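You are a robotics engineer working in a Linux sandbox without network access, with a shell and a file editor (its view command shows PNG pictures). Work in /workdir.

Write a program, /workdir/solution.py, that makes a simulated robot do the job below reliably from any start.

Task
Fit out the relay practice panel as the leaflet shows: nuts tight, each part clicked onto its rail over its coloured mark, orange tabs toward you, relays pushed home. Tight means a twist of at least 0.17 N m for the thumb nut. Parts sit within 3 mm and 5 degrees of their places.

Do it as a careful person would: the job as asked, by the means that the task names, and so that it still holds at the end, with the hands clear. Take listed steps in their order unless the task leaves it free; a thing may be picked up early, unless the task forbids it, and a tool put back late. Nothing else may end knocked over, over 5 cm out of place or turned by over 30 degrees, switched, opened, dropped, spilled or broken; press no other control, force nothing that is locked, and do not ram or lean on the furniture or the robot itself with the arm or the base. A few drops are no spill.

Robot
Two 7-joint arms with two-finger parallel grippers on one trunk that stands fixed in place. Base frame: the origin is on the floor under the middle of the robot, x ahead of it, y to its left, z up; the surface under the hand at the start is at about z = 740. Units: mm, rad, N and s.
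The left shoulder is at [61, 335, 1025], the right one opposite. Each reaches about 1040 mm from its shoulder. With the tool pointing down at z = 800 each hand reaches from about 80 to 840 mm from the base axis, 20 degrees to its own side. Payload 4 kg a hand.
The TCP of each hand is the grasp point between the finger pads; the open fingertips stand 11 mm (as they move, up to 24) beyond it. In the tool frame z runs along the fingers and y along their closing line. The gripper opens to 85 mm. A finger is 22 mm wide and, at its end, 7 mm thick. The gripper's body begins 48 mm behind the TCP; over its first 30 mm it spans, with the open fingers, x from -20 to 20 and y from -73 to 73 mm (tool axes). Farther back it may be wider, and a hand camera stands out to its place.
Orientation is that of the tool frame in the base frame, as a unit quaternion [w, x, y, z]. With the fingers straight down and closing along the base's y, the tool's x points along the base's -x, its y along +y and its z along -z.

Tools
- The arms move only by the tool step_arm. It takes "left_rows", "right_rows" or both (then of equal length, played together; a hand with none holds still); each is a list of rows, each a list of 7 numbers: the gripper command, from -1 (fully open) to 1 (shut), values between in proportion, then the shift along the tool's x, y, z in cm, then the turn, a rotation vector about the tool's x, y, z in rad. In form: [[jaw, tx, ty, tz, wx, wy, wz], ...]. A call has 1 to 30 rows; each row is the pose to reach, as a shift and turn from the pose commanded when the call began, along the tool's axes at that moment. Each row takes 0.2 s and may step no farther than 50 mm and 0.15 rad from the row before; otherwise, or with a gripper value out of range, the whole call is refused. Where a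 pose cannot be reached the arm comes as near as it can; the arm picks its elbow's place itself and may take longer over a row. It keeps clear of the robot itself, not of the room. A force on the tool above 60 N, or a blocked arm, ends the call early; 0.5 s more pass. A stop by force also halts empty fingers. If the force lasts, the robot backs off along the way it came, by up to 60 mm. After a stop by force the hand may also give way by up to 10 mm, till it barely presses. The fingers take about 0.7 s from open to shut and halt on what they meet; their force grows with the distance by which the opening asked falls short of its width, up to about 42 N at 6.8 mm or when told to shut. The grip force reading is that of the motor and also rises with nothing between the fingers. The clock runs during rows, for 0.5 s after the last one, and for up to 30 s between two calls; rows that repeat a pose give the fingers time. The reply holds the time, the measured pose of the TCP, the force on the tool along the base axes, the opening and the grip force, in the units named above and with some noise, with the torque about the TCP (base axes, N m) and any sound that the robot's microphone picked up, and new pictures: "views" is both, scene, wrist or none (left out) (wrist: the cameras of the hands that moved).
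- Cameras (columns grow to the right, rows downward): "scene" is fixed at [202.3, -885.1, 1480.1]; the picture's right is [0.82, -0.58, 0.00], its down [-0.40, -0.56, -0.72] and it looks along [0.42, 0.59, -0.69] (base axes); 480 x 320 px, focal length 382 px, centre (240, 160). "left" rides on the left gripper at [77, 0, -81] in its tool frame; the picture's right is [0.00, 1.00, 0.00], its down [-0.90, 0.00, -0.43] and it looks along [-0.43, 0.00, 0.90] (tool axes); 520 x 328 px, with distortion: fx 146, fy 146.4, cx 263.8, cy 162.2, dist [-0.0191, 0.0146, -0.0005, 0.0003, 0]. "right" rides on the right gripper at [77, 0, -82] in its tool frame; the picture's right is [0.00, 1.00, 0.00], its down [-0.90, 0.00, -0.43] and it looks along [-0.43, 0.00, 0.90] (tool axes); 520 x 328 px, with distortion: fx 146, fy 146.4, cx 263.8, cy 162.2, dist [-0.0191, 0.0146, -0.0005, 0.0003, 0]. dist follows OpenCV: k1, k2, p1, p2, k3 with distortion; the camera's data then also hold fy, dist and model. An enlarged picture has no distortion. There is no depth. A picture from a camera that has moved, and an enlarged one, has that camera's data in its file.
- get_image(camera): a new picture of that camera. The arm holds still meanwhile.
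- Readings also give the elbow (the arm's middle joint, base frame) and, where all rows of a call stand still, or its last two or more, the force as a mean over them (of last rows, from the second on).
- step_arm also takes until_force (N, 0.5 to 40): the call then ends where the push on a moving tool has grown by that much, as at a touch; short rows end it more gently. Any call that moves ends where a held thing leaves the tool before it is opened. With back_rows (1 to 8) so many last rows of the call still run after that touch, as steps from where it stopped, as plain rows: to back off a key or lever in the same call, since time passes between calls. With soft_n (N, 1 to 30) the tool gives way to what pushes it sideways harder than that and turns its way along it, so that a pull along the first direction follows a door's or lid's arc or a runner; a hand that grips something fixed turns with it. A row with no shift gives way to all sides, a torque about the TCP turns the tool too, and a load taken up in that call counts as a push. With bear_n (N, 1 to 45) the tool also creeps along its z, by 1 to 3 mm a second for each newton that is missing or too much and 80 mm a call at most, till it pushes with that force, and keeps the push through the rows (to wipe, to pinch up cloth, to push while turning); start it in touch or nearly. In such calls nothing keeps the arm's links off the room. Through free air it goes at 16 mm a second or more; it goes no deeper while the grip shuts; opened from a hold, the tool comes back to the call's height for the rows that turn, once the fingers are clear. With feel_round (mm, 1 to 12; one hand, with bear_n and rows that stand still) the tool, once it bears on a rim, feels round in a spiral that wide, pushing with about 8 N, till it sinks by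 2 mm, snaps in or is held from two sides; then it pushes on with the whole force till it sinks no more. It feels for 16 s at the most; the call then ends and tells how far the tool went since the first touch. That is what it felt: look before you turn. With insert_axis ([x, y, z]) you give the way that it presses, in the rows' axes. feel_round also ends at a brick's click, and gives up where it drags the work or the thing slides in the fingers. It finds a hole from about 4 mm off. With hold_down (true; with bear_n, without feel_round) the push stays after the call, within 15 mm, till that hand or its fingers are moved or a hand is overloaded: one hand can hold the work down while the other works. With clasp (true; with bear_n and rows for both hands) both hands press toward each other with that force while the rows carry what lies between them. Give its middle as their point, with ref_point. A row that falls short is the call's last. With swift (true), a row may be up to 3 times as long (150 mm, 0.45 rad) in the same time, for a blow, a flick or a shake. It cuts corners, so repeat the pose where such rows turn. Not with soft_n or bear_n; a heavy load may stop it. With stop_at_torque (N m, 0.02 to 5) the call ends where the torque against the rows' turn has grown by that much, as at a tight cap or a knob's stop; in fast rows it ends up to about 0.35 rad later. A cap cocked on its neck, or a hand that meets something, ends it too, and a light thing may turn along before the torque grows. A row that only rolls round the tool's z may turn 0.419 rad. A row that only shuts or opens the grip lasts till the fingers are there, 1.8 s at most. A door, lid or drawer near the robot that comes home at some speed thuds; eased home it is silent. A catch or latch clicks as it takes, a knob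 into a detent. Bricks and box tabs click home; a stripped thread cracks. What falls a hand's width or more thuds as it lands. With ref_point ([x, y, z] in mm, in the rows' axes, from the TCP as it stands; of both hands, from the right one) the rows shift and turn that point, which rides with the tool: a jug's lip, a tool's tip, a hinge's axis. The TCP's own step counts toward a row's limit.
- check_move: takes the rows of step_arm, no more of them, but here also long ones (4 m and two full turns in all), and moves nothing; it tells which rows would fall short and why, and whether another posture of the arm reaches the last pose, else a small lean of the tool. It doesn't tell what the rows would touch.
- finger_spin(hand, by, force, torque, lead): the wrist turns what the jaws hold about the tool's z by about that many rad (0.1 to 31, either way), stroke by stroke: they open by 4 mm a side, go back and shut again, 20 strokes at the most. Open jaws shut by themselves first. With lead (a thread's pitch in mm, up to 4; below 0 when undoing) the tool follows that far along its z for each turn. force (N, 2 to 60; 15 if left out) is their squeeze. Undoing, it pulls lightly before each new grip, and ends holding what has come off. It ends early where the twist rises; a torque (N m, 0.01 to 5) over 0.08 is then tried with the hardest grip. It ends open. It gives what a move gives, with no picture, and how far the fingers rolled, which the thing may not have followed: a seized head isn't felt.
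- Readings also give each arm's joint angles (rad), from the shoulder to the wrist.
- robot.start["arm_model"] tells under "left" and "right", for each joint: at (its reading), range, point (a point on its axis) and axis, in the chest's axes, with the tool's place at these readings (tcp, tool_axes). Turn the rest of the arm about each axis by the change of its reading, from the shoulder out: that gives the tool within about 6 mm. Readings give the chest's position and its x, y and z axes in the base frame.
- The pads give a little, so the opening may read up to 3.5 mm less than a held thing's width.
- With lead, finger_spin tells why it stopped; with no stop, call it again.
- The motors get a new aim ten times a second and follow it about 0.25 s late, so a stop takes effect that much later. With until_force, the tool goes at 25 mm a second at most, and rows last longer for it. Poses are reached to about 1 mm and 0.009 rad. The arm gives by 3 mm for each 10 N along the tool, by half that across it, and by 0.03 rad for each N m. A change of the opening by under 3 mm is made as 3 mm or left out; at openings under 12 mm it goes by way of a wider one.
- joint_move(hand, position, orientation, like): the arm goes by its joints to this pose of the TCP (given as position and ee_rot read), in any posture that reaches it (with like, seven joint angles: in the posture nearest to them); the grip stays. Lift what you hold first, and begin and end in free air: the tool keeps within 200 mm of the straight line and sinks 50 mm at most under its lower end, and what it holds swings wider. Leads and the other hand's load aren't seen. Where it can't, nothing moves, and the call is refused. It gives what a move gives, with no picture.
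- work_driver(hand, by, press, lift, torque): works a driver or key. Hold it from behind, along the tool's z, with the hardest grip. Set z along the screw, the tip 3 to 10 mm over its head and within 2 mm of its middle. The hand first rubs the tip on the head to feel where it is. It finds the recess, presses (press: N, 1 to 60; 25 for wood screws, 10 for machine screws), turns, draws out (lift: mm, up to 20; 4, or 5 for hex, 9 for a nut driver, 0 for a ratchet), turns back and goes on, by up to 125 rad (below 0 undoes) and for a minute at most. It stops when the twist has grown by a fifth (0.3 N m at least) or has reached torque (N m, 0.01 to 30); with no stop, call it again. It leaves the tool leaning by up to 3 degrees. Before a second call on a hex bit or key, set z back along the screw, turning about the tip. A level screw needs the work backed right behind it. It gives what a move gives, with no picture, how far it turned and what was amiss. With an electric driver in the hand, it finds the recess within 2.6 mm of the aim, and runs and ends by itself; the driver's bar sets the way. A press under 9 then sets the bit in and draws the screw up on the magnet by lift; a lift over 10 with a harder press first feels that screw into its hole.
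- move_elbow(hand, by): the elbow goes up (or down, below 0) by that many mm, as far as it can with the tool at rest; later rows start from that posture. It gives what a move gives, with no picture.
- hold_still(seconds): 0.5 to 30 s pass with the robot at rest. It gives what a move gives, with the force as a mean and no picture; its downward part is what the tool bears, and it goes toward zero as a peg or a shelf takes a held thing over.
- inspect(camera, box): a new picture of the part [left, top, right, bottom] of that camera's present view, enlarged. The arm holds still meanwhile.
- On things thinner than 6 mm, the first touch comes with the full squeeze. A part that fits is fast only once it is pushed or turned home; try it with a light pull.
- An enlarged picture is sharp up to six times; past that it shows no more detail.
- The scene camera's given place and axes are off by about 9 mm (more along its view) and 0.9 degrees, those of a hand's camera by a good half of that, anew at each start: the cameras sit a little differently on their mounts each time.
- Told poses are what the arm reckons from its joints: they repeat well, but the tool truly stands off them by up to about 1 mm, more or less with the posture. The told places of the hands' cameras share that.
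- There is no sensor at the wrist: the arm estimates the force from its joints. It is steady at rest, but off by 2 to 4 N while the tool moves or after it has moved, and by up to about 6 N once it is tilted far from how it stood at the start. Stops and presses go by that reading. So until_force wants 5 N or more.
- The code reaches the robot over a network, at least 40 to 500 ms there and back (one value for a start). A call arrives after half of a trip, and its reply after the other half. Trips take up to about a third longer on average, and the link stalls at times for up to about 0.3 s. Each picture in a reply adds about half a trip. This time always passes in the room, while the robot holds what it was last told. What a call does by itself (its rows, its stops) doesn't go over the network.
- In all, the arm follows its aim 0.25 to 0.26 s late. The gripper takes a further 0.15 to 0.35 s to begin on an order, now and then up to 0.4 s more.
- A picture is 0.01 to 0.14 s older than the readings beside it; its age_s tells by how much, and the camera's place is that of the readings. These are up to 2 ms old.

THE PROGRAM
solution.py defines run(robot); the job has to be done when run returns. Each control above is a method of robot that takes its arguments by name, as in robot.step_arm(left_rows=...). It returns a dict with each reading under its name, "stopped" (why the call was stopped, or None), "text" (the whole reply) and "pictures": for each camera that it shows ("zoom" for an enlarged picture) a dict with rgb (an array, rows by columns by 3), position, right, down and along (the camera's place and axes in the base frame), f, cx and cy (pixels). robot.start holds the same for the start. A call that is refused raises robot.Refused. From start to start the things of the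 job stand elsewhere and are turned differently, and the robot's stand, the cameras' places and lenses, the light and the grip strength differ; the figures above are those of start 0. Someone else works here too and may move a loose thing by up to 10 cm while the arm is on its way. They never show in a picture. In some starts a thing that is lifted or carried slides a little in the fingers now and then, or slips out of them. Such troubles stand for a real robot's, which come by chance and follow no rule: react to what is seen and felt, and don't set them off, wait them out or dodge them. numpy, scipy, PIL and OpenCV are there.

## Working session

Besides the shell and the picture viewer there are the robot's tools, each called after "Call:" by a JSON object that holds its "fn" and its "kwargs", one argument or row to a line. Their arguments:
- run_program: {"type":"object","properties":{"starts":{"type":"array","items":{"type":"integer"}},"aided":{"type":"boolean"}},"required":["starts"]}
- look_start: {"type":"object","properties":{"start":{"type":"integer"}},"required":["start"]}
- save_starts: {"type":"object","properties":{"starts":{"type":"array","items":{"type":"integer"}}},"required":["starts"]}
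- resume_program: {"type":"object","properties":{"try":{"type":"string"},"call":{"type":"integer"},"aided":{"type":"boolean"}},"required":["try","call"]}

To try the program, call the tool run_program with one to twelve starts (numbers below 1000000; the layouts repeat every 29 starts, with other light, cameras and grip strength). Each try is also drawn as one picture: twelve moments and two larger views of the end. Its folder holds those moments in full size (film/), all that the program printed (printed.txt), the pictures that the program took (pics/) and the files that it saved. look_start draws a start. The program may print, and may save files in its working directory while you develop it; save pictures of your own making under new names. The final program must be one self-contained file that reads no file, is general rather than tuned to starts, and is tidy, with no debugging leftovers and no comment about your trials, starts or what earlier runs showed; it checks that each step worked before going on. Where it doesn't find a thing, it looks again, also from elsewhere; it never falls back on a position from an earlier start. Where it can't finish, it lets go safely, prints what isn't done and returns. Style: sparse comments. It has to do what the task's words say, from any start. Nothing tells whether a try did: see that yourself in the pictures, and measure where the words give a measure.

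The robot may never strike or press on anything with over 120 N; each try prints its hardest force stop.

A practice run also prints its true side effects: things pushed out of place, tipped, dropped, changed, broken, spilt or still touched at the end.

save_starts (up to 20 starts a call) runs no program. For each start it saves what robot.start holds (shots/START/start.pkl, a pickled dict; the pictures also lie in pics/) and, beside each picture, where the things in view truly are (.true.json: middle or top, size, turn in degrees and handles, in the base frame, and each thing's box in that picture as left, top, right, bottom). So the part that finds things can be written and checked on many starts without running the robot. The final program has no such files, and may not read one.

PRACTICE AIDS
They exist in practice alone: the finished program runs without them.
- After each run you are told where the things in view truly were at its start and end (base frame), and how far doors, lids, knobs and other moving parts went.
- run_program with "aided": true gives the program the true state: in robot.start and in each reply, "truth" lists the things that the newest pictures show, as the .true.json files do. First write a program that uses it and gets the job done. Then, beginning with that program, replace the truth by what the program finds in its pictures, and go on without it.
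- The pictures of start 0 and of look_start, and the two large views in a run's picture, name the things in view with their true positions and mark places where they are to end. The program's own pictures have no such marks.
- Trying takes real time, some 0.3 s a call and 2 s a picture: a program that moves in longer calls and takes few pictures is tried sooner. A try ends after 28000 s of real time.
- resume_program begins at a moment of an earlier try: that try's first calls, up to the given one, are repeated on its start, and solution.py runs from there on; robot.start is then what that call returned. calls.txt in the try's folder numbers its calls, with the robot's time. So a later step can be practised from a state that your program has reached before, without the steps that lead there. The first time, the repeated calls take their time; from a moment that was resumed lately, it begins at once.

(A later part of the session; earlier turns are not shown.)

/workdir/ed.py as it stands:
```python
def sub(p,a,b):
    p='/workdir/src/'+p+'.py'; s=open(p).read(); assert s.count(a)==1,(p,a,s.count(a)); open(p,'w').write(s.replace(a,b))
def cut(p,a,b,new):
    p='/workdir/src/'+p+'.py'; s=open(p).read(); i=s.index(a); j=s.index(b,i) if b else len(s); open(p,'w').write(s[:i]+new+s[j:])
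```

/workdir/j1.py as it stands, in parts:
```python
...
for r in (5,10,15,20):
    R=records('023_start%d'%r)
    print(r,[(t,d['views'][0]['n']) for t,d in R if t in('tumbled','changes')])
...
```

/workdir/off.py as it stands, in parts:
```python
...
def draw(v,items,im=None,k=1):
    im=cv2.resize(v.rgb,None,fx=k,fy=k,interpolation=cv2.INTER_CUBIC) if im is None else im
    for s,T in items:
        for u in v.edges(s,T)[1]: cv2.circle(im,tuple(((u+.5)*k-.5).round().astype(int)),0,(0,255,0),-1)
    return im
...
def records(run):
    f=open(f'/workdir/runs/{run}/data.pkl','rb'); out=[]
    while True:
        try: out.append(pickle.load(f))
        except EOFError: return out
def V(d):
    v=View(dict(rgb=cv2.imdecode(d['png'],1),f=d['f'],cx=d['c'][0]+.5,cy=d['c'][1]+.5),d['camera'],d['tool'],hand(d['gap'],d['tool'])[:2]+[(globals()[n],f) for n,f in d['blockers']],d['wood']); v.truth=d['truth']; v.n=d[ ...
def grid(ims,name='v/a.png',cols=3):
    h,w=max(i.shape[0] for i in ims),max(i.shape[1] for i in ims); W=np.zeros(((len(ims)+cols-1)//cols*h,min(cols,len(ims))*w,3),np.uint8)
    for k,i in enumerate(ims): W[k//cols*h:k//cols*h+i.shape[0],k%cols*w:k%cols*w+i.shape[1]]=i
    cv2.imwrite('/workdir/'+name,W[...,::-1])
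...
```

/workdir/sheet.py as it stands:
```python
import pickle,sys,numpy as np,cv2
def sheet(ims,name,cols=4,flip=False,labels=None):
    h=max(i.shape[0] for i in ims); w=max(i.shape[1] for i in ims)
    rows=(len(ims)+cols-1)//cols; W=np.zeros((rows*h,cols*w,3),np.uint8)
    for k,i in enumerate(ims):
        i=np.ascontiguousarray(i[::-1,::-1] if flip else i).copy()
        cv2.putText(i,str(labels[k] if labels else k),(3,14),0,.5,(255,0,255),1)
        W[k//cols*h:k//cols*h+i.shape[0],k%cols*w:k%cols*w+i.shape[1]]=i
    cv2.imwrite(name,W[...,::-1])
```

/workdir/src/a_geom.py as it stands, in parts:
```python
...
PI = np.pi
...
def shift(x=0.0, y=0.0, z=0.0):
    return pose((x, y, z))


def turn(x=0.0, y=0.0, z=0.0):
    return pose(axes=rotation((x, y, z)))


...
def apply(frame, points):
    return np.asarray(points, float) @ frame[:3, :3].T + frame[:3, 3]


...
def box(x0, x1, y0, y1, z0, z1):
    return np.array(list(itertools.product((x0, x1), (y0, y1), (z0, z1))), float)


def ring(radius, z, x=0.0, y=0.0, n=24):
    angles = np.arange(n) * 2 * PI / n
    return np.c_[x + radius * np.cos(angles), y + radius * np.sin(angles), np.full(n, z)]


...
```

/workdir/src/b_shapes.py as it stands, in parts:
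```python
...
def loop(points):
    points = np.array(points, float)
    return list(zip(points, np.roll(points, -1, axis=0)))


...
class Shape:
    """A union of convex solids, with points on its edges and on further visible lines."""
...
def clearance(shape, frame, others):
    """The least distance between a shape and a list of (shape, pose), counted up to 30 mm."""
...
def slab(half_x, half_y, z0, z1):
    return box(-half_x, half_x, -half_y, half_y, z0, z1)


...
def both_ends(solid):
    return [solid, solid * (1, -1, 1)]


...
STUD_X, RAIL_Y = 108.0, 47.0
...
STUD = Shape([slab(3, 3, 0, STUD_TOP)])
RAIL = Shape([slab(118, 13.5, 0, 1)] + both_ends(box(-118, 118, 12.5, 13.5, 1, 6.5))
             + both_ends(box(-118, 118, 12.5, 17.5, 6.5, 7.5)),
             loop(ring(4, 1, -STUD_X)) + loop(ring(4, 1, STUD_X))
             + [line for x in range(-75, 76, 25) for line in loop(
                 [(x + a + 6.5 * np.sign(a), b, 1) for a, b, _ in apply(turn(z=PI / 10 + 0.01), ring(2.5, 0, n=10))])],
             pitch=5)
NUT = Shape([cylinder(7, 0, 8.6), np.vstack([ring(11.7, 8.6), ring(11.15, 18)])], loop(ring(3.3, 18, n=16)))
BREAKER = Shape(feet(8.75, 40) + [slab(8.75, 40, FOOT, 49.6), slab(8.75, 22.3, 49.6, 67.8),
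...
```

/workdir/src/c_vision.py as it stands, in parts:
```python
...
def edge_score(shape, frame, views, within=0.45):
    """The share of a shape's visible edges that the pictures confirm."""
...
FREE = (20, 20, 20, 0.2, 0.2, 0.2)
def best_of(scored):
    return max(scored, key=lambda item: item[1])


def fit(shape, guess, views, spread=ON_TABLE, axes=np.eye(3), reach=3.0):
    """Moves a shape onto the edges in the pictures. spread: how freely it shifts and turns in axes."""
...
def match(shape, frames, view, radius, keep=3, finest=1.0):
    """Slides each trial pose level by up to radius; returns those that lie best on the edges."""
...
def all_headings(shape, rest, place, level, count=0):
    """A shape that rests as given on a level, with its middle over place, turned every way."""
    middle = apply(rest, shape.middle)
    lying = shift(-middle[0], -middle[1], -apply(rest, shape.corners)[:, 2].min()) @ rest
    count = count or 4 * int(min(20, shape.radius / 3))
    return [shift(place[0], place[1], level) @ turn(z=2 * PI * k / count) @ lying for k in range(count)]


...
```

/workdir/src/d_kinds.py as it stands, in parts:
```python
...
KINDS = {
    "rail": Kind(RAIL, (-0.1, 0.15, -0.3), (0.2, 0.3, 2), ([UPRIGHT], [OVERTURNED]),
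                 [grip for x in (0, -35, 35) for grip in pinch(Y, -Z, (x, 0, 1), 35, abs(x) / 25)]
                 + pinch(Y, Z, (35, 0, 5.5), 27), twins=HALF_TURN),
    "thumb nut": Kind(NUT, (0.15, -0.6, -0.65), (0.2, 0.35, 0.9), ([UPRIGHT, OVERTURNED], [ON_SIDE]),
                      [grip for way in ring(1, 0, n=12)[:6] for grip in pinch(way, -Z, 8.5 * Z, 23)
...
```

View /workdir/v/a.png

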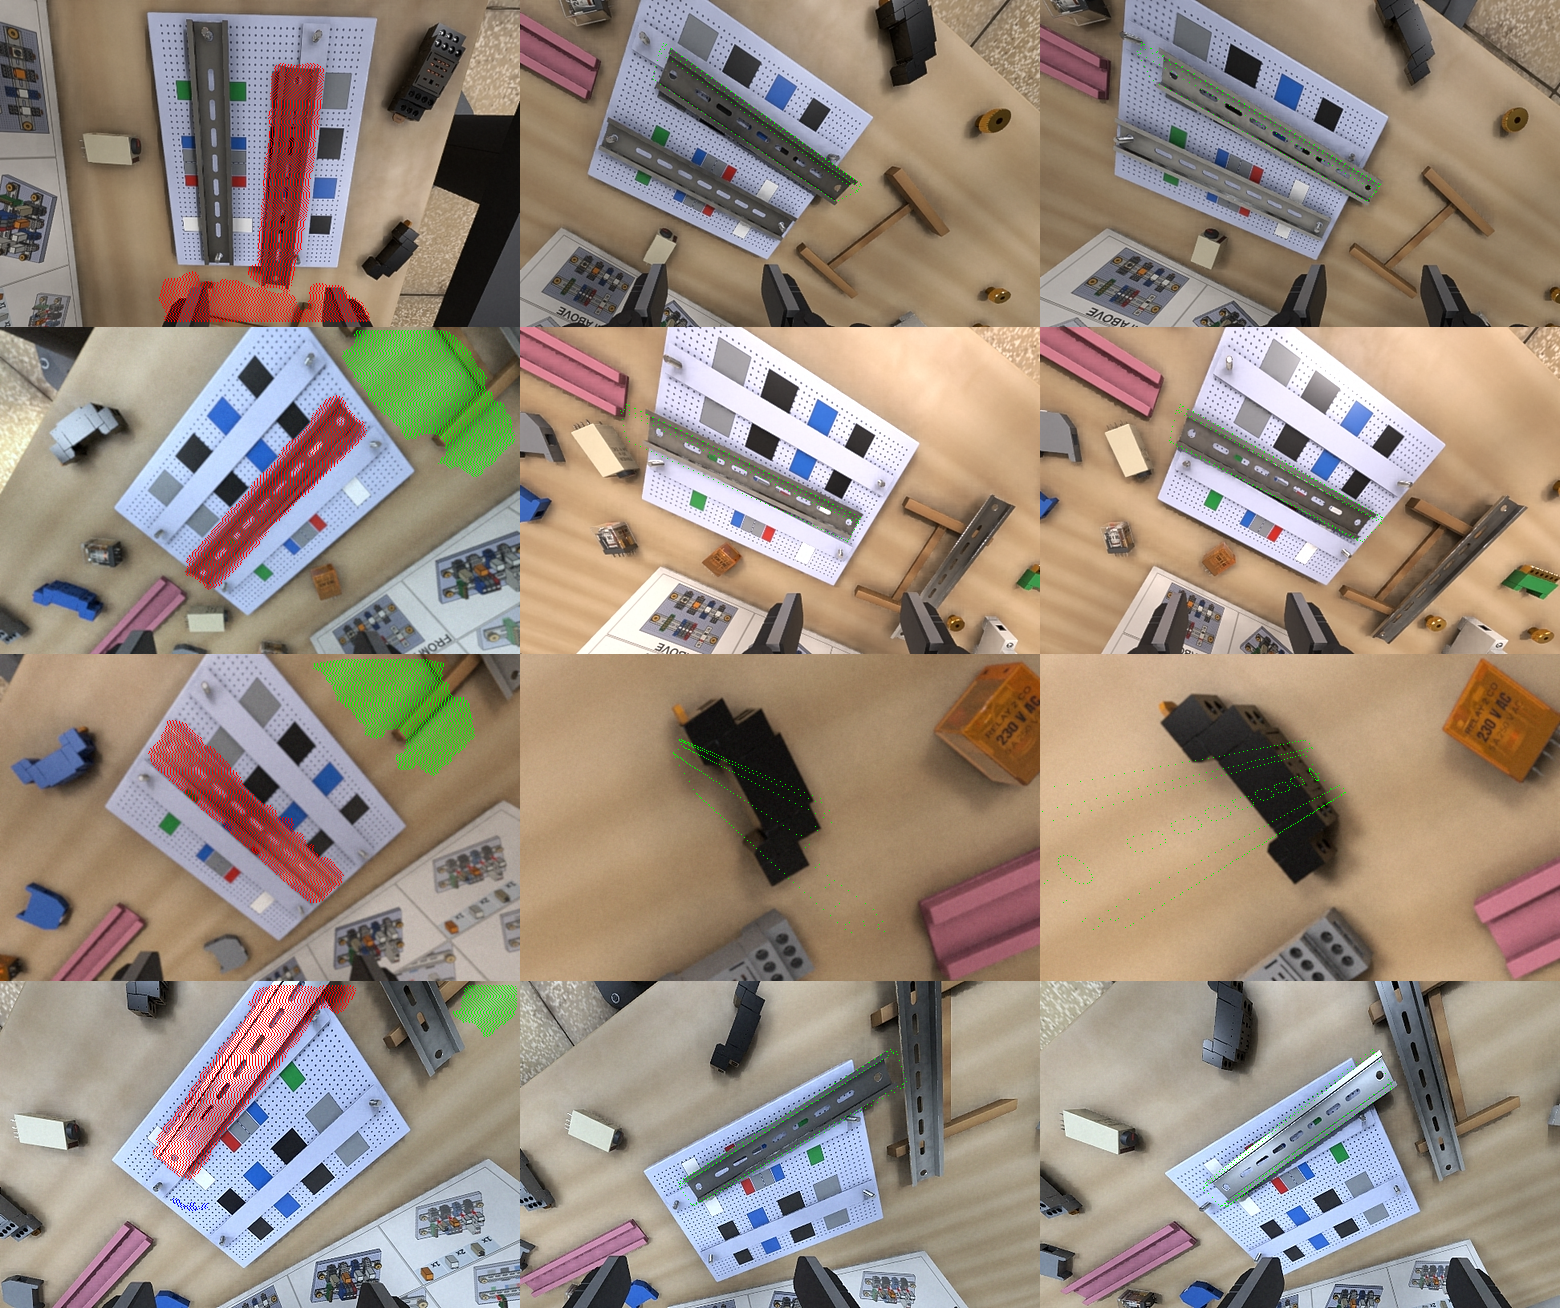

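```bash
cd /workdir; export OMP_NUM_THREADS=1; cat > j2.py <<'E'
from off import *
ims=[]
def level_search(kind,place,views,known):
    shape=kind.shape
    trials=[f for rest in kind.rests+kind.tumbles for level in (761,769,777) for v in views for f in match(shape,all_headings(shape,rest,place,level,120),v,45,keep=2)]
    trials.sort(key=lambda f:-edge_score(shape,f,views,2))
    out=[]
    for f in trials[:8]:
        for reach in (4,2.5): f,s=fit(shape,f,views,FREE,reach=reach)
        out.append((f,s))
    f,s=best_of(out)
    f,s=best_of(fit(shape,f@shift(x,y),views,FREE,reach=2) for x in np.arange(-30,31,5) for y in (0,-4,4))
    return f,s
for r in (5,10,15,20):
    R=records('023_start%d'%r)
    for d in [d for t,d in R if t=='tumbled' and d['name']=='rail']:
        vs=[V(x) for x in d['views']]; known=[(globals()[n],f) for n,f in d['known']]; t0=time.time()
        f,s=level_search(KINDS['rail'],d['place'],vs,known)
        tr=[np.array(t['centre']) for t in vs[0].truth or [] if 'rail' in t['name'] and 'rest' not in t['name']]
        print(r,d['place'],apply(f,RAIL.middle),f[2,:3],round(s,2),d['frame'] is not None and round(edge_score(RAIL,d['frame'],vs),2),round(clearance(RAIL,f,known),1),tr,round(time.time()-t0))
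        ims.append(draw(vs[1],[(RAIL,f)]))
grid(ims)
E
python3 j2.py
```

```text
5 [461.02  54.48 760.  ] [453.28   6.76 758.81] [-0.01 -0.04 -1.  ] 0.54 0.58 -6.0 [array([449.,   7., 766.]), array([524., -24., 767.])] 2
5 [463.1   52.67 754.  ] [449.05   6.81 764.73] [-0.   0.1  1. ] 0.73 0.58 -0.6 [array([449.,   7., 766.]), array([524., -24., 767.])] 2
10 [543.17  96.96 757.  ] [544.25  82.53 763.38] [ 0. -0.  1.] 0.69 0.48 -0.7 [array([544.,  81., 764.]), array([551., 341., 760.])] 2
10 [543.83  97.55 754.  ] [544.41  82.28 763.38] [ 0.   -0.03  1.  ] 0.67 False -1.1 [array([544.,  81., 764.]), array([683., 436., 744.])] 2
10 [590.56 278.29 739.  ] [614.18 227.7  773.11] [ 0.02  0.4  -0.92] 0.27 False 2.1 [array([544.,  81., 764.]), array([683., 436., 744.])] 2
10 [553.43 -16.17 754.  ] [544.76  56.68 764.17] [ 0.   -0.05  1.  ] 0.53 0.32 -0.9 [array([544.,  81., 764.]), array([683., 436., 744.])] 2
10 [543.4   97.01 754.  ] [544.22  82.2  763.5 ] [0. 0. 1.] 0.69 0.51 -0.5 [array([544.,  81., 764.]), array([683., 436., 744.])] 2
15 [605.32  65.82 757.  ] [619.76  65.67 763.98] [-0.  0.  1.] 0.69 0.5 0.0 [array([620.,  65., 764.]), array([587., 315., 760.])] 2
20 [609.37  -8.75 751.  ] [606.39 -12.26 770.1 ] [ 0.01  0.03 -1.  ] 0.61 0.53 1.8 [array([623., 143., 760.]), array([606.,  -4., 766.])] 2
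20 [609.76  -7.59 751.  ] [603.87 -15.31 787.85] [ 0.02 -0.16 -0.99] 0.57 0.41 5.6 [array([623., 143., 760.]), array([606.,  -4., 766.])] 2
20 [645.84 -39.63 754.  ] [610.96  -9.6  778.14] [-0.03  0.17 -0.98] 0.6 0.62 -0.4 [array([623., 143., 760.]), array([606.,  -4., 766.])] 2
20 [594.52 -27.81 754.  ] [591.12  -5.82 766.23] [0.01 0.05 1.  ] 0.67 0.65 0.5 [array([623., 143., 760.]), array([591.,  -6., 765.])] 2
```

View /workdir/v/a.png

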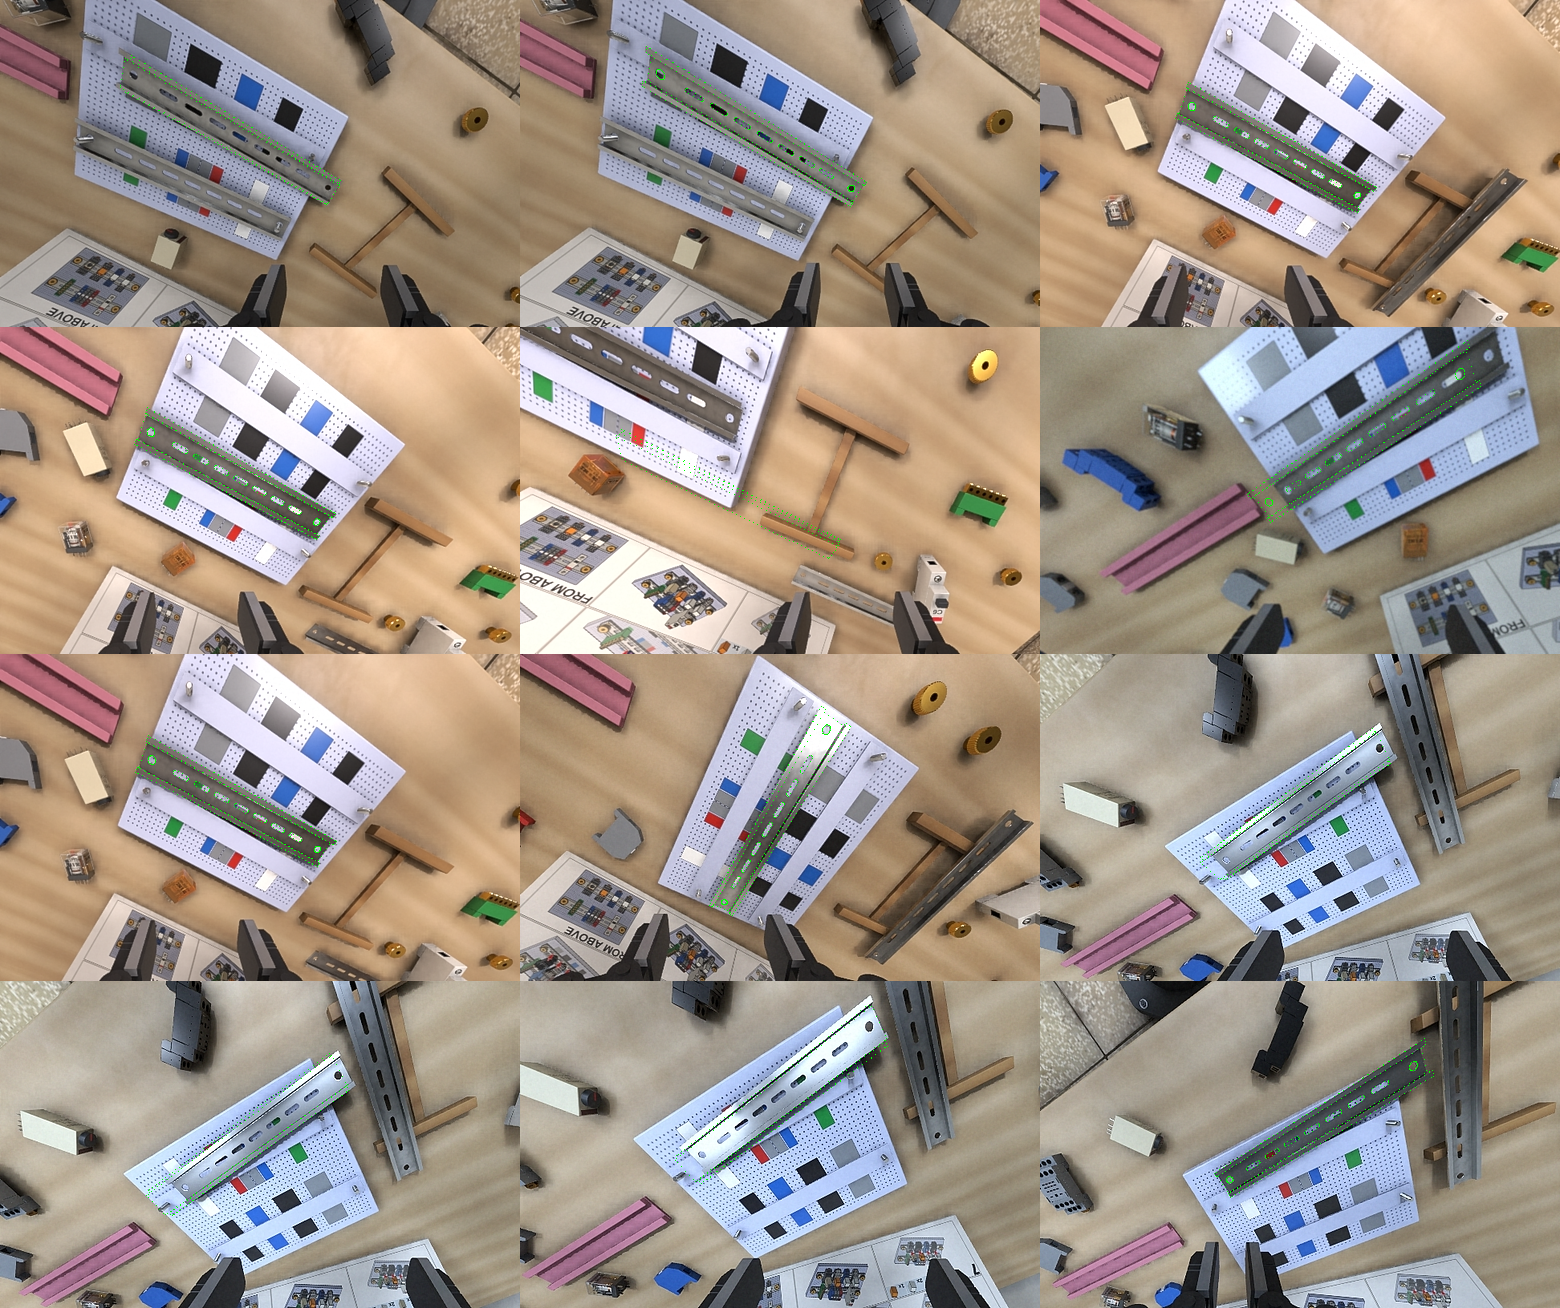

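```bash
cd /workdir; export OMP_NUM_THREADS=1; python3 - <<'E'
from ed import *
cut('b_shapes','RAIL = Shape(','NUT = Shape(','''SLOT = [(x + 6.5 * np.sign(x), y, 0) for x, y, _ in apply(turn(z=PI / 10 + 0.01), ring(2.5, 0, n=10))]
RAIL = Shape([slab(118, 13.5, 0, 1)] + both_ends(box(-118, 118, 12.5, 13.5, 1, 6.5))
             + both_ends(box(-118, 118, 12.5, 17.5, 6.5, 7.5)),
             [line for z in (0, 1) for x in (-STUD_X, STUD_X) for line in loop(ring(4, z, x))]
             + [line for z in (0, 1) for x in range(-75, 76, 25) for line in loop(apply(shift(x, 0, z), SLOT))], pitch=5)
''')
E
cat > j2.py <<'E'
from off import *
ims=[]
def level_search(kind,place,views,known):
    shape=kind.shape; res=[]
    for rest in kind.rests+kind.tumbles:
        trials=[f for level in (760,768,776) for v in views for f in match(shape,all_headings(shape,rest,place,level,120),v,70,keep=2)]
        trials.sort(key=lambda f:-edge_score(shape,f,views,2))
        out=[]
        for f in trials[:5]:
            for reach in (4,2.5): f,s=fit(shape,f,views,(20,20,20,.05,.05,.05),reach=reach)
            out.append((f,s))
        f,s=best_of(out)
        for _ in range(2):
            f,s=best_of(fit(shape,f@shift(x,y,z),views,FREE,reach=2.5) for x,y,z in [(x,0,0) for x in np.arange(-30,31,5)]+[(0,y,z) for y in (-4,0,4) for z in (-6,0,6)])
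        res.append((f,s))
    print([round(s,2) for f,s in res],end=' ')
    return best_of(res)
for r in (5,10,15,20):
    R=records('023_start%d'%r)
    for d in [d for t,d in R if t=='tumbled' and d['name']=='rail']:
        vs=[V(x) for x in d['views']]; known=[(globals()[n],f) for n,f in d['known']]; t0=time.time()
        f,s=level_search(KINDS['rail'],d['place'],vs,known)
        tr=[np.array(t['centre']) for t in vs[0].truth or [] if 'rail' in t['name'] and 'rest' not in t['name']]
        print(r,d['place'],apply(f,RAIL.middle),f[2,:3],round(s,2),round(clearance(RAIL,f,known),1),tr,round(time.time()-t0))
E
python3 j2.py
```

```text
[np.float64(0.73), np.float64(0.42)] 5 [461.02  54.48 760.  ] [449.23   6.9  765.95] [ 0.01 -0.1   0.99] 0.73 -0.0 [array([449.,   7., 766.]), array([524., -24., 767.])] 4
[np.float64(0.73), np.float64(0.45)] 5 [463.1   52.67 754.  ] [449.05   6.82 764.73] [-0.   0.1  1. ] 0.73 -0.6 [array([449.,   7., 766.]), array([524., -24., 767.])] 4
[np.float64(0.69), np.float64(0.51)] 10 [543.17  96.96 757.  ] [544.25  82.53 763.38] [ 0. -0.  1.] 0.69 -0.7 [array([544.,  81., 764.]), array([551., 341., 760.])] 4
[np.float64(0.67), np.float64(0.43)] 10 [543.83  97.55 754.  ] [544.42  82.28 763.39] [ 0.   -0.03  1.  ] 0.67 -1.1 [array([544.,  81., 764.]), array([683., 436., 744.])] 4
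[np.float64(0.28), np.float64(0.33)] 10 [590.56 278.29 739.  ] [669.68 377.54 772.8 ] [ 0.    0.08 -1.  ] 0.33 2.5 [array([544.,  81., 764.]), array([683., 436., 744.])] 4
[np.float64(0.7), np.float64(0.52)] 10 [553.43 -16.17 754.  ] [543.84  81.72 764.01] [ 0.   -0.03  1.  ] 0.7 -0.5 [array([544.,  81., 764.]), array([683., 436., 744.])] 4
[np.float64(0.69), np.float64(0.5)] 10 [543.4   97.01 754.  ] [544.22  82.2  763.5 ] [-0. -0.  1.] 0.69 -0.5 [array([544.,  81., 764.]), array([683., 436., 744.])] 4
[np.float64(0.69), np.float64(0.59)] 15 [605.32  65.82 757.  ] [619.76  65.67 763.99] [-0.  0.  1.] 0.69 0.1 [array([620.,  65., 764.]), array([587., 315., 760.])] 4
[np.float64(0.65), np.float64(0.55)] 20 [609.37  -8.75 751.  ] [605.85  -4.29 767.54] [-0.01 -0.13  0.99] 0.65 0.8 [array([623., 143., 760.]), array([606.,  -4., 766.])] 4
[np.float64(0.61), np.float64(0.54)] 20 [609.76  -7.59 751.  ] [605.59  -4.07 768.53] [0.01 0.05 1.  ] 0.61 1.1 [array([623., 143., 760.]), array([606.,  -4., 766.])] 4
[np.float64(0.72), np.float64(0.63)] 20 [645.84 -39.63 754.  ] [606.58  -4.56 766.71] [0.01 0.15 0.99] 0.72 0.1 [array([623., 143., 760.]), array([606.,  -4., 766.])] 4
[np.float64(0.67), np.float64(0.5)] 20 [594.52 -27.81 754.  ] [591.12  -5.82 766.22] [0.01 0.05 1.  ] 0.67 0.5 [array([623., 143., 760.]), array([591.,  -6., 765.])] 4
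```

```bash
cd /workdir; grep -E "=====|DROP|tumbled|changes|GIVE|SEATED" runs/023_start6/log.txt | sed 's/  */ /g; s/\[ /[/g; s/ \]/]/g' | cut -c1-130 | awk 'NR>8' | head -170
```

```text
 261 542 changes [12210, 2254, 874]
 265 547 tumbled rail [543.2 -155.7 754.] -> 0.38 [542.3 -142. 765.4] [-0. -0. -1.] [0.] 11.2s
 333 678 SEATED [-0. -0.5 0. 0. -0. 0.3] 0.69
 333 678 ===== thumb nut real 1216 cpu 257
 360 727 SEATED [0.2 -0.2 5.8 -0. -0. -1.] 0.67
 360 727 ===== thumb nut real 1280 cpu 272
 373 760 DROP thumb nut [602.5 31.1 857.9]
 383 774 tumbled thumb nut [584. 84. 758.] -> None 4.3s
 385 790 changes [2795, 2198]
 389 796 tumbled thumb nut [554.1 88.7 739.] -> None 4.8s
 395 811 tumbled thumb nut [454.1 -39.1 763.] -> None 5.1s
 397 820 changes [4322, 1118, 1064, 459, 434]
 401 824 tumbled thumb nut [684.3 -193.9 757.] -> None 4.5s
 405 833 tumbled thumb nut [838.1 -453.6 739.] -> None 4.9s
 409 842 tumbled thumb nut [692.9 -526.8 799.] -> None 5.3s
 413 852 tumbled thumb nut [891.9 -413.6 739.] -> None 4.8s
 460 902 tumbled thumb nut [584. 88. 758.] -> None 4.9s
 464 921 tumbled thumb nut [586. 88. 758.] -> None 5.0s
 489 976 SEATED [0.1 -0.1 5.8 0. 0. -2.3] 0.61
 489 976 ===== thumb nut real 1585 cpu 375
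 499 993 tumbled thumb nut [584. 92. 758.] -> None 5.3s
 501 1012 changes [231]
 507 1023 tumbled thumb nut [548.2 -284.7 751.] -> None 6.4s
 509 1032 changes [4281, 1175, 1066, 465, 418]
 513 1036 tumbled thumb nut [684.3 -194. 757.] -> None 6.1s
 517 1047 tumbled thumb nut [837.4 -453.8 739.] -> None 5.3s
 521 1056 tumbled thumb nut [692.3 -526.8 799.] -> None 6.0s
 525 1067 tumbled thumb nut [892. -413.6 739.] -> None 5.1s
 572 1119 tumbled thumb nut [586. 84. 758.] -> None 4.6s
 576 1142 tumbled thumb nut [586. 84. 758.] -> None 4.6s
 642 1293 SEATED [0.1 -0.2 5.8 0. 0. -1.2] 0.83
 642 1293 ===== thumb nut real 1985 cpu 490
 653 1315 changes [224, 207]
 657 1321 tumbled thumb nut [469.4 -161.3 748.] -> None 5.3s
 661 1331 tumbled thumb nut [687.6 -33.9 757.] -> None 4.3s
 663 1339 changes [4738, 1188, 1163, 470, 434]
 667 1343 tumbled thumb nut [679.3 -206.1 775.] -> 0.50 [681.6 -205.9 779.8] [0. -0. 1.] [0.] 4.3s
 686 1391 changes [2144, 1774, 160]
 690 1398 tumbled thumb nut [473.5 -194.2 757.] -> None 4.2s
 694 1406 tumbled thumb nut [532.8 -283.5 739.] -> None 4.0s
 699 1418 tumbled thumb nut [467.5 -5.4 802.] -> None 5.7s
 702 1430 changes [5021, 1077, 1146, 472, 417]
 706 1434 tumbled thumb nut [679.8 -205.7 775.] -> None 4.2s
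 710 1444 tumbled thumb nut [749.4 -536.4 739.] -> None 4.7s
 714 1452 tumbled thumb nut [796.6 -490.2 739.] -> None 4.6s
 718 1461 tumbled thumb nut [892.4 -413.9 739.] -> None 4.3s
 765 1511 tumbled thumb nut [586. 86. 758.] -> None 4.3s
 769 1532 tumbled thumb nut [586. 84. 758.] -> None 4.0s
 771 1549 GIVE UP thumb nut 
 774 1554 ===== circuit breaker real 2268 cpu 590
 788 1579 DROP circuit breaker [693.8 -50.7 856.9]
 800 1598 tumbled circuit breaker [802. -48. 758.] -> None 13.1s
 804 1626 tumbled circuit breaker [830. -50. 758.] -> None 13.2s
 821 1682 tumbled circuit breaker [806. -48. 758.] -> None 12.7s
 845 1747 tumbled circuit breaker [548. 246. 758.] -> 0.62 [546.1 239.6 774.9] [-0. -0.3 -1.] [0. 0.] 11.7s
 911 1882 SEATED [-0.1 -0.2 0. 0. 0. -0.1] 0.63
 911 1882 ===== earth bar real 2641 cpu 715
 940 1936 DROP earth bar [700.1 -174.6 856.8]
 950 1953 tumbled earth bar [790. -58. 758.] -> 0.31 [776.9 -84.9 778.1] [0.4 -0.8 0.4] [0.] 13.2s
 950 1953 tumbled timer [790. -58. 758.] -> 0.33 [780.5 -70.4 750.6] [1. 0. -0.] [2.2 -2. -4.2 -3.2] 10.7s
 954 1987 tumbled earth bar [778. -116. 758.] -> 0.46 [778.1 -105.4 769.4] [-0.3 0.5 0.8] [0.] 13.2s
 986 2048 SEATED [0.1 0.1 -0. -0. 0. -0.6] 0.63
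 986 2048 ===== red block real 2841 cpu 781
1050 2152 SEATED [-0.2 -0.1 0. -0. -0. -0.2] 0.69
1050 2152 ===== grey block real 2940 cpu 792
1115 2278 SEATED [-0.1 -0. -0. 0. -0. -0.] 0.85
1115 2278 ===== grey block real 3069 cpu 809
1156 2357 DROP grey block [657.3 -114.6 856.8]
1165 2374 changes [2891, 1315, 1400, 351, 504]
1169 2380 tumbled grey block [617.9 -121.8 754.] -> None 12.9s
1173 2397 tumbled grey block [762.8 -308.7 739.] -> None 12.2s
1177 2414 tumbled grey block [521.1 -291.6 748.] -> None 13.8s
1181 2432 tumbled grey block [510.7 -129.7 829.] -> 0.37 [520.2 -119.6 839.8] [0.2 -0.9 0.3] [0.] 13.0s
1195 2470 tumbled grey block [584. 94. 758.] -> None 12.3s
1198 2500 changes [1933, 3295, 1925, 492, 841]
1202 2506 tumbled grey block [727.5 -304.1 739.] -> None 14.6s
1206 2525 tumbled grey block [617. -121.9 754.] -> None 12.6s
1210 2542 tumbled grey block [552.3 -290.8 748.] -> None 11.7s
1214 2558 tumbled grey block [468.2 -161. 748.] -> None 11.9s
1216 2573 changes [5283, 4139, 3840, 1759, 1179, 454, 459]
1220 2577 tumbled grey block [683.9 -200.5 766.] -> None 11.8s
1224 2594 tumbled grey block [568.6 -435.3 751.] -> None 11.9s
1228 2610 tumbled grey block [741. -287. 739.] -> None 11.8s
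1232 2626 tumbled grey block [768.2 -451. 802.] -> None 12.2s
1279 2683 tumbled grey block [584. 88. 758.] -> None 13.6s
1283 2708 tumbled grey block [584. 86. 758.] -> None 11.9s
1285 2728 GIVE UP grey block 
1288 2733 ===== blue block real 3574 cpu 1051
1338 2818 DROP blue block [636.8 -151.4 857.4]
1351 2843 tumbled blue block [592. 80. 758.] -> None 13.8s
1354 2875 changes [2424, 2004, 1879]
1358 2880 tumbled blue block [644.1 -145.6 754.] -> 0.50 [639.8 -140.9 784.8] [-0. 1. -0.] [0.] 12.9s
1376 2925 tumbled blue block [592. 82. 758.] -> None 14.4s
1379 2960 changes [3252, 1206, 862, 175, 165, 243]
1383 2966 tumbled blue block [635. -146. 754.] -> 0.48 [643.6 -144.8 784.7] [0. -1. 0.] [0.] 13.8s
1428 3057 SEATED [0.1 -0.1 0. 0. 0. 0.3] 0.74
1428 3057 ===== narrow black base real 3945 cpu 1154
1443 3086 DROP narrow black base [601. 1.6 856.7]
1455 3107 tumbled narrow black base [584. 86. 758.] -> None 19.9s
1457 3136 changes [3130]
1461 3142 tumbled narrow black base [609.7 -6.3 793.] -> 0.34 [608. 2.8 792.3] [-0. -0.5 0.9] [3.3 0.] 19.4s
1489 3200 SEATED [0.1 0.1 0. -0. -0. -0.] 0.64
1489 3200 ===== blue base real 4123 cpu 1211
1503 3225 DROP blue base [582.6 -118.5 855.9]
1514 3246 tumbled blue base [586. 86. 758.] -> None 17.1s
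1519 3281 tumbled blue base [502. -140. 758.] -> 0.54 [505.2 -141.5 763.1] [-0.4 -0.1 -0.9] [3.3 -4.6] 16.8s
1565 3387 SEATED [-0.2 0. 0. 0. 0. -0.1] 0.69
1565 3387 ===== wide black base real 4340 cpu 1274
1580 3417 DROP wide black base [615.2 -153.3 858.9]
1591 3437 tumbled wide black base [586. 84. 758.] -> None 17.3s
1593 3468 changes [8095, 5678, 228]
1598 3477 tumbled wide black base [480.1 -188.5 739.] -> None 18.0s
1602 3499 tumbled wide black base [619.3 -152.8 769.] -> None 18.8s
1607 3527 tumbled wide black base [806.8 92. 739.] -> None 17.1s
1610 3551 changes [9167, 5760, 4130, 2688, 3771, 1615, 1085, 452, 618]
1614 3555 tumbled wide black base [548.3 -331. 739.] -> None 18.0s
1618 3577 tumbled wide black base [682.9 -201.5 766.] -> None 17.2s
1622 3599 tumbled wide black base [567.9 -438.4 739.] -> None 18.7s
1626 3622 tumbled wide black base [787.4 -365.3 739.] -> None 19.0s
1673 3688 tumbled wide black base [586. 86. 758.] -> None 19.5s
1677 3722 tumbled wide black base [586. 84. 758.] -> None 17.8s
1689 3770 tumbled wide black base [586. 88. 758.] -> None 17.8s
1691 3802 changes [8377, 5631]
1696 3811 tumbled wide black base [479.6 -188.6 739.] -> None 17.2s
1700 3832 tumbled wide black base [619.7 -153. 766.] -> None 17.5s
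1702 3853 changes [9277, 5776, 4095, 2649, 3821, 1437, 1453, 609]
1706 3857 tumbled wide black base [548.7 -330.7 739.] -> None 19.4s
1710 3880 tumbled wide black base [683. -200.7 766.] -> None 17.2s
1714 3902 tumbled wide black base [567.6 -438.5 739.] -> None 19.1s
1718 3926 tumbled wide black base [787.3 -365.2 739.] -> None 16.6s
1765 3989 tumbled wide black base [586. 86. 758.] -> None 17.2s
1769 4022 tumbled wide black base [586. 84. 758.] -> None 16.7s
1771 4052 GIVE UP wide black base 
1774 4057 ===== grey base real 5220 cpu 1713
1787 4081 DROP grey base [629.3 -155.1 857.2]
1798 4100 tumbled grey base [590. 84. 758.] -> None 15.9s
1801 4133 changes [4659]
1805 4138 tumbled grey base [627.7 -137.7 805.] -> 0.58 [621.4 -147. 806.7] [-0. -0.2 1.] [2.4 -1.4] 17.3s
1978 4402 GIVE UP grey base the right hand met something
1986 4420 ===== clear relay real 5789 cpu 1801
2067 4538 SEATED [-1.4 -0.5 -0. 0. 0. -0.6] 0.45
2067 4538 ===== clear relay real 5940 cpu 1809
2097 4595 DROP clear relay [555.6 -43.9 886.]
2110 4619 tumbled clear relay [584. 84. 758.] -> None 7.2s
2162 4722 SEATED [-0.9 -0.5 -0. -0. 0. 0.1] 0.70
2162 4722 ===== amber relay real 6134 cpu 1843
2280 4884 tumbled amber relay [554. -278. 758.] -> 0.25 [542.3 -290.9 775.6] [0. -0.6 0.8] [0. 0. -4. -4.3] 4.9s
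2297 4932 tumbled amber relay [556. -280. 758.] -> 0.25 [540.7 -292.8 770.6] [0. -1. -0.1] [2.6 2.3 1.1 0.5] 6.6s
2312 4976 tumbled amber relay [554. -280. 758.] -> None 6.9s
2325 5010 tumbled amber relay [558. -290. 758.] -> 0.34 [546.5 -293.1 783.2] [1. 0. 0.1] [3.3 2. 1.3 0.4] 6.9s
2330 5038 GIVE UP amber relay 
2334 5048 ===== timer real 6515 cpu 1937
2362 5097 DROP timer [565.2 -201.4 885.3]
2375 5124 tumbled timer [586. 84. 758.] -> None 8.7s
2380 5150 tumbled timer [556. -292. 758.] -> None 9.1s
2382 5172 changes [1753, 4151, 1635, 227]
2386 5177 tumbled timer [752.4 -307. 739.] -> None 11.2s
2390 5193 tumbled timer [777.8 -68.5 739.] -> None 9.5s
2394 5207 tumbled timer [548.3 -259.3 790.] -> None 9.7s
2398 5222 tumbled timer [611.1 -35.4 781.] -> None 11.8s
2400 5237 changes [9711, 5652, 6697, 2623, 3858, 3897, 3874, 1099, 587]
2404 5241 tumbled timer [551.9 -330.2 757.] -> None 11.3s
2408 5256 tumbled timer [683.6 -201. 766.] -> None 11.0s
2412 5272 tumbled timer [569.3 -464. 739.] -> None 10.3s
2416 5287 tumbled timer [787.6 -365. 739.] -> None 10.8s
2463 5342 tumbled timer [584. 86. 758.] -> None 10.4s
2468 5367 tumbled timer [554. -290. 758.] -> None 12.3s
2473 5403 tumbled timer [584. 84. 758.] -> None 9.2s
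2478 5428 tumbled timer [554. -292. 758.] -> None 10.4s
2489 5466 tumbled timer [586. 86. 758.] -> None 12.2s
```

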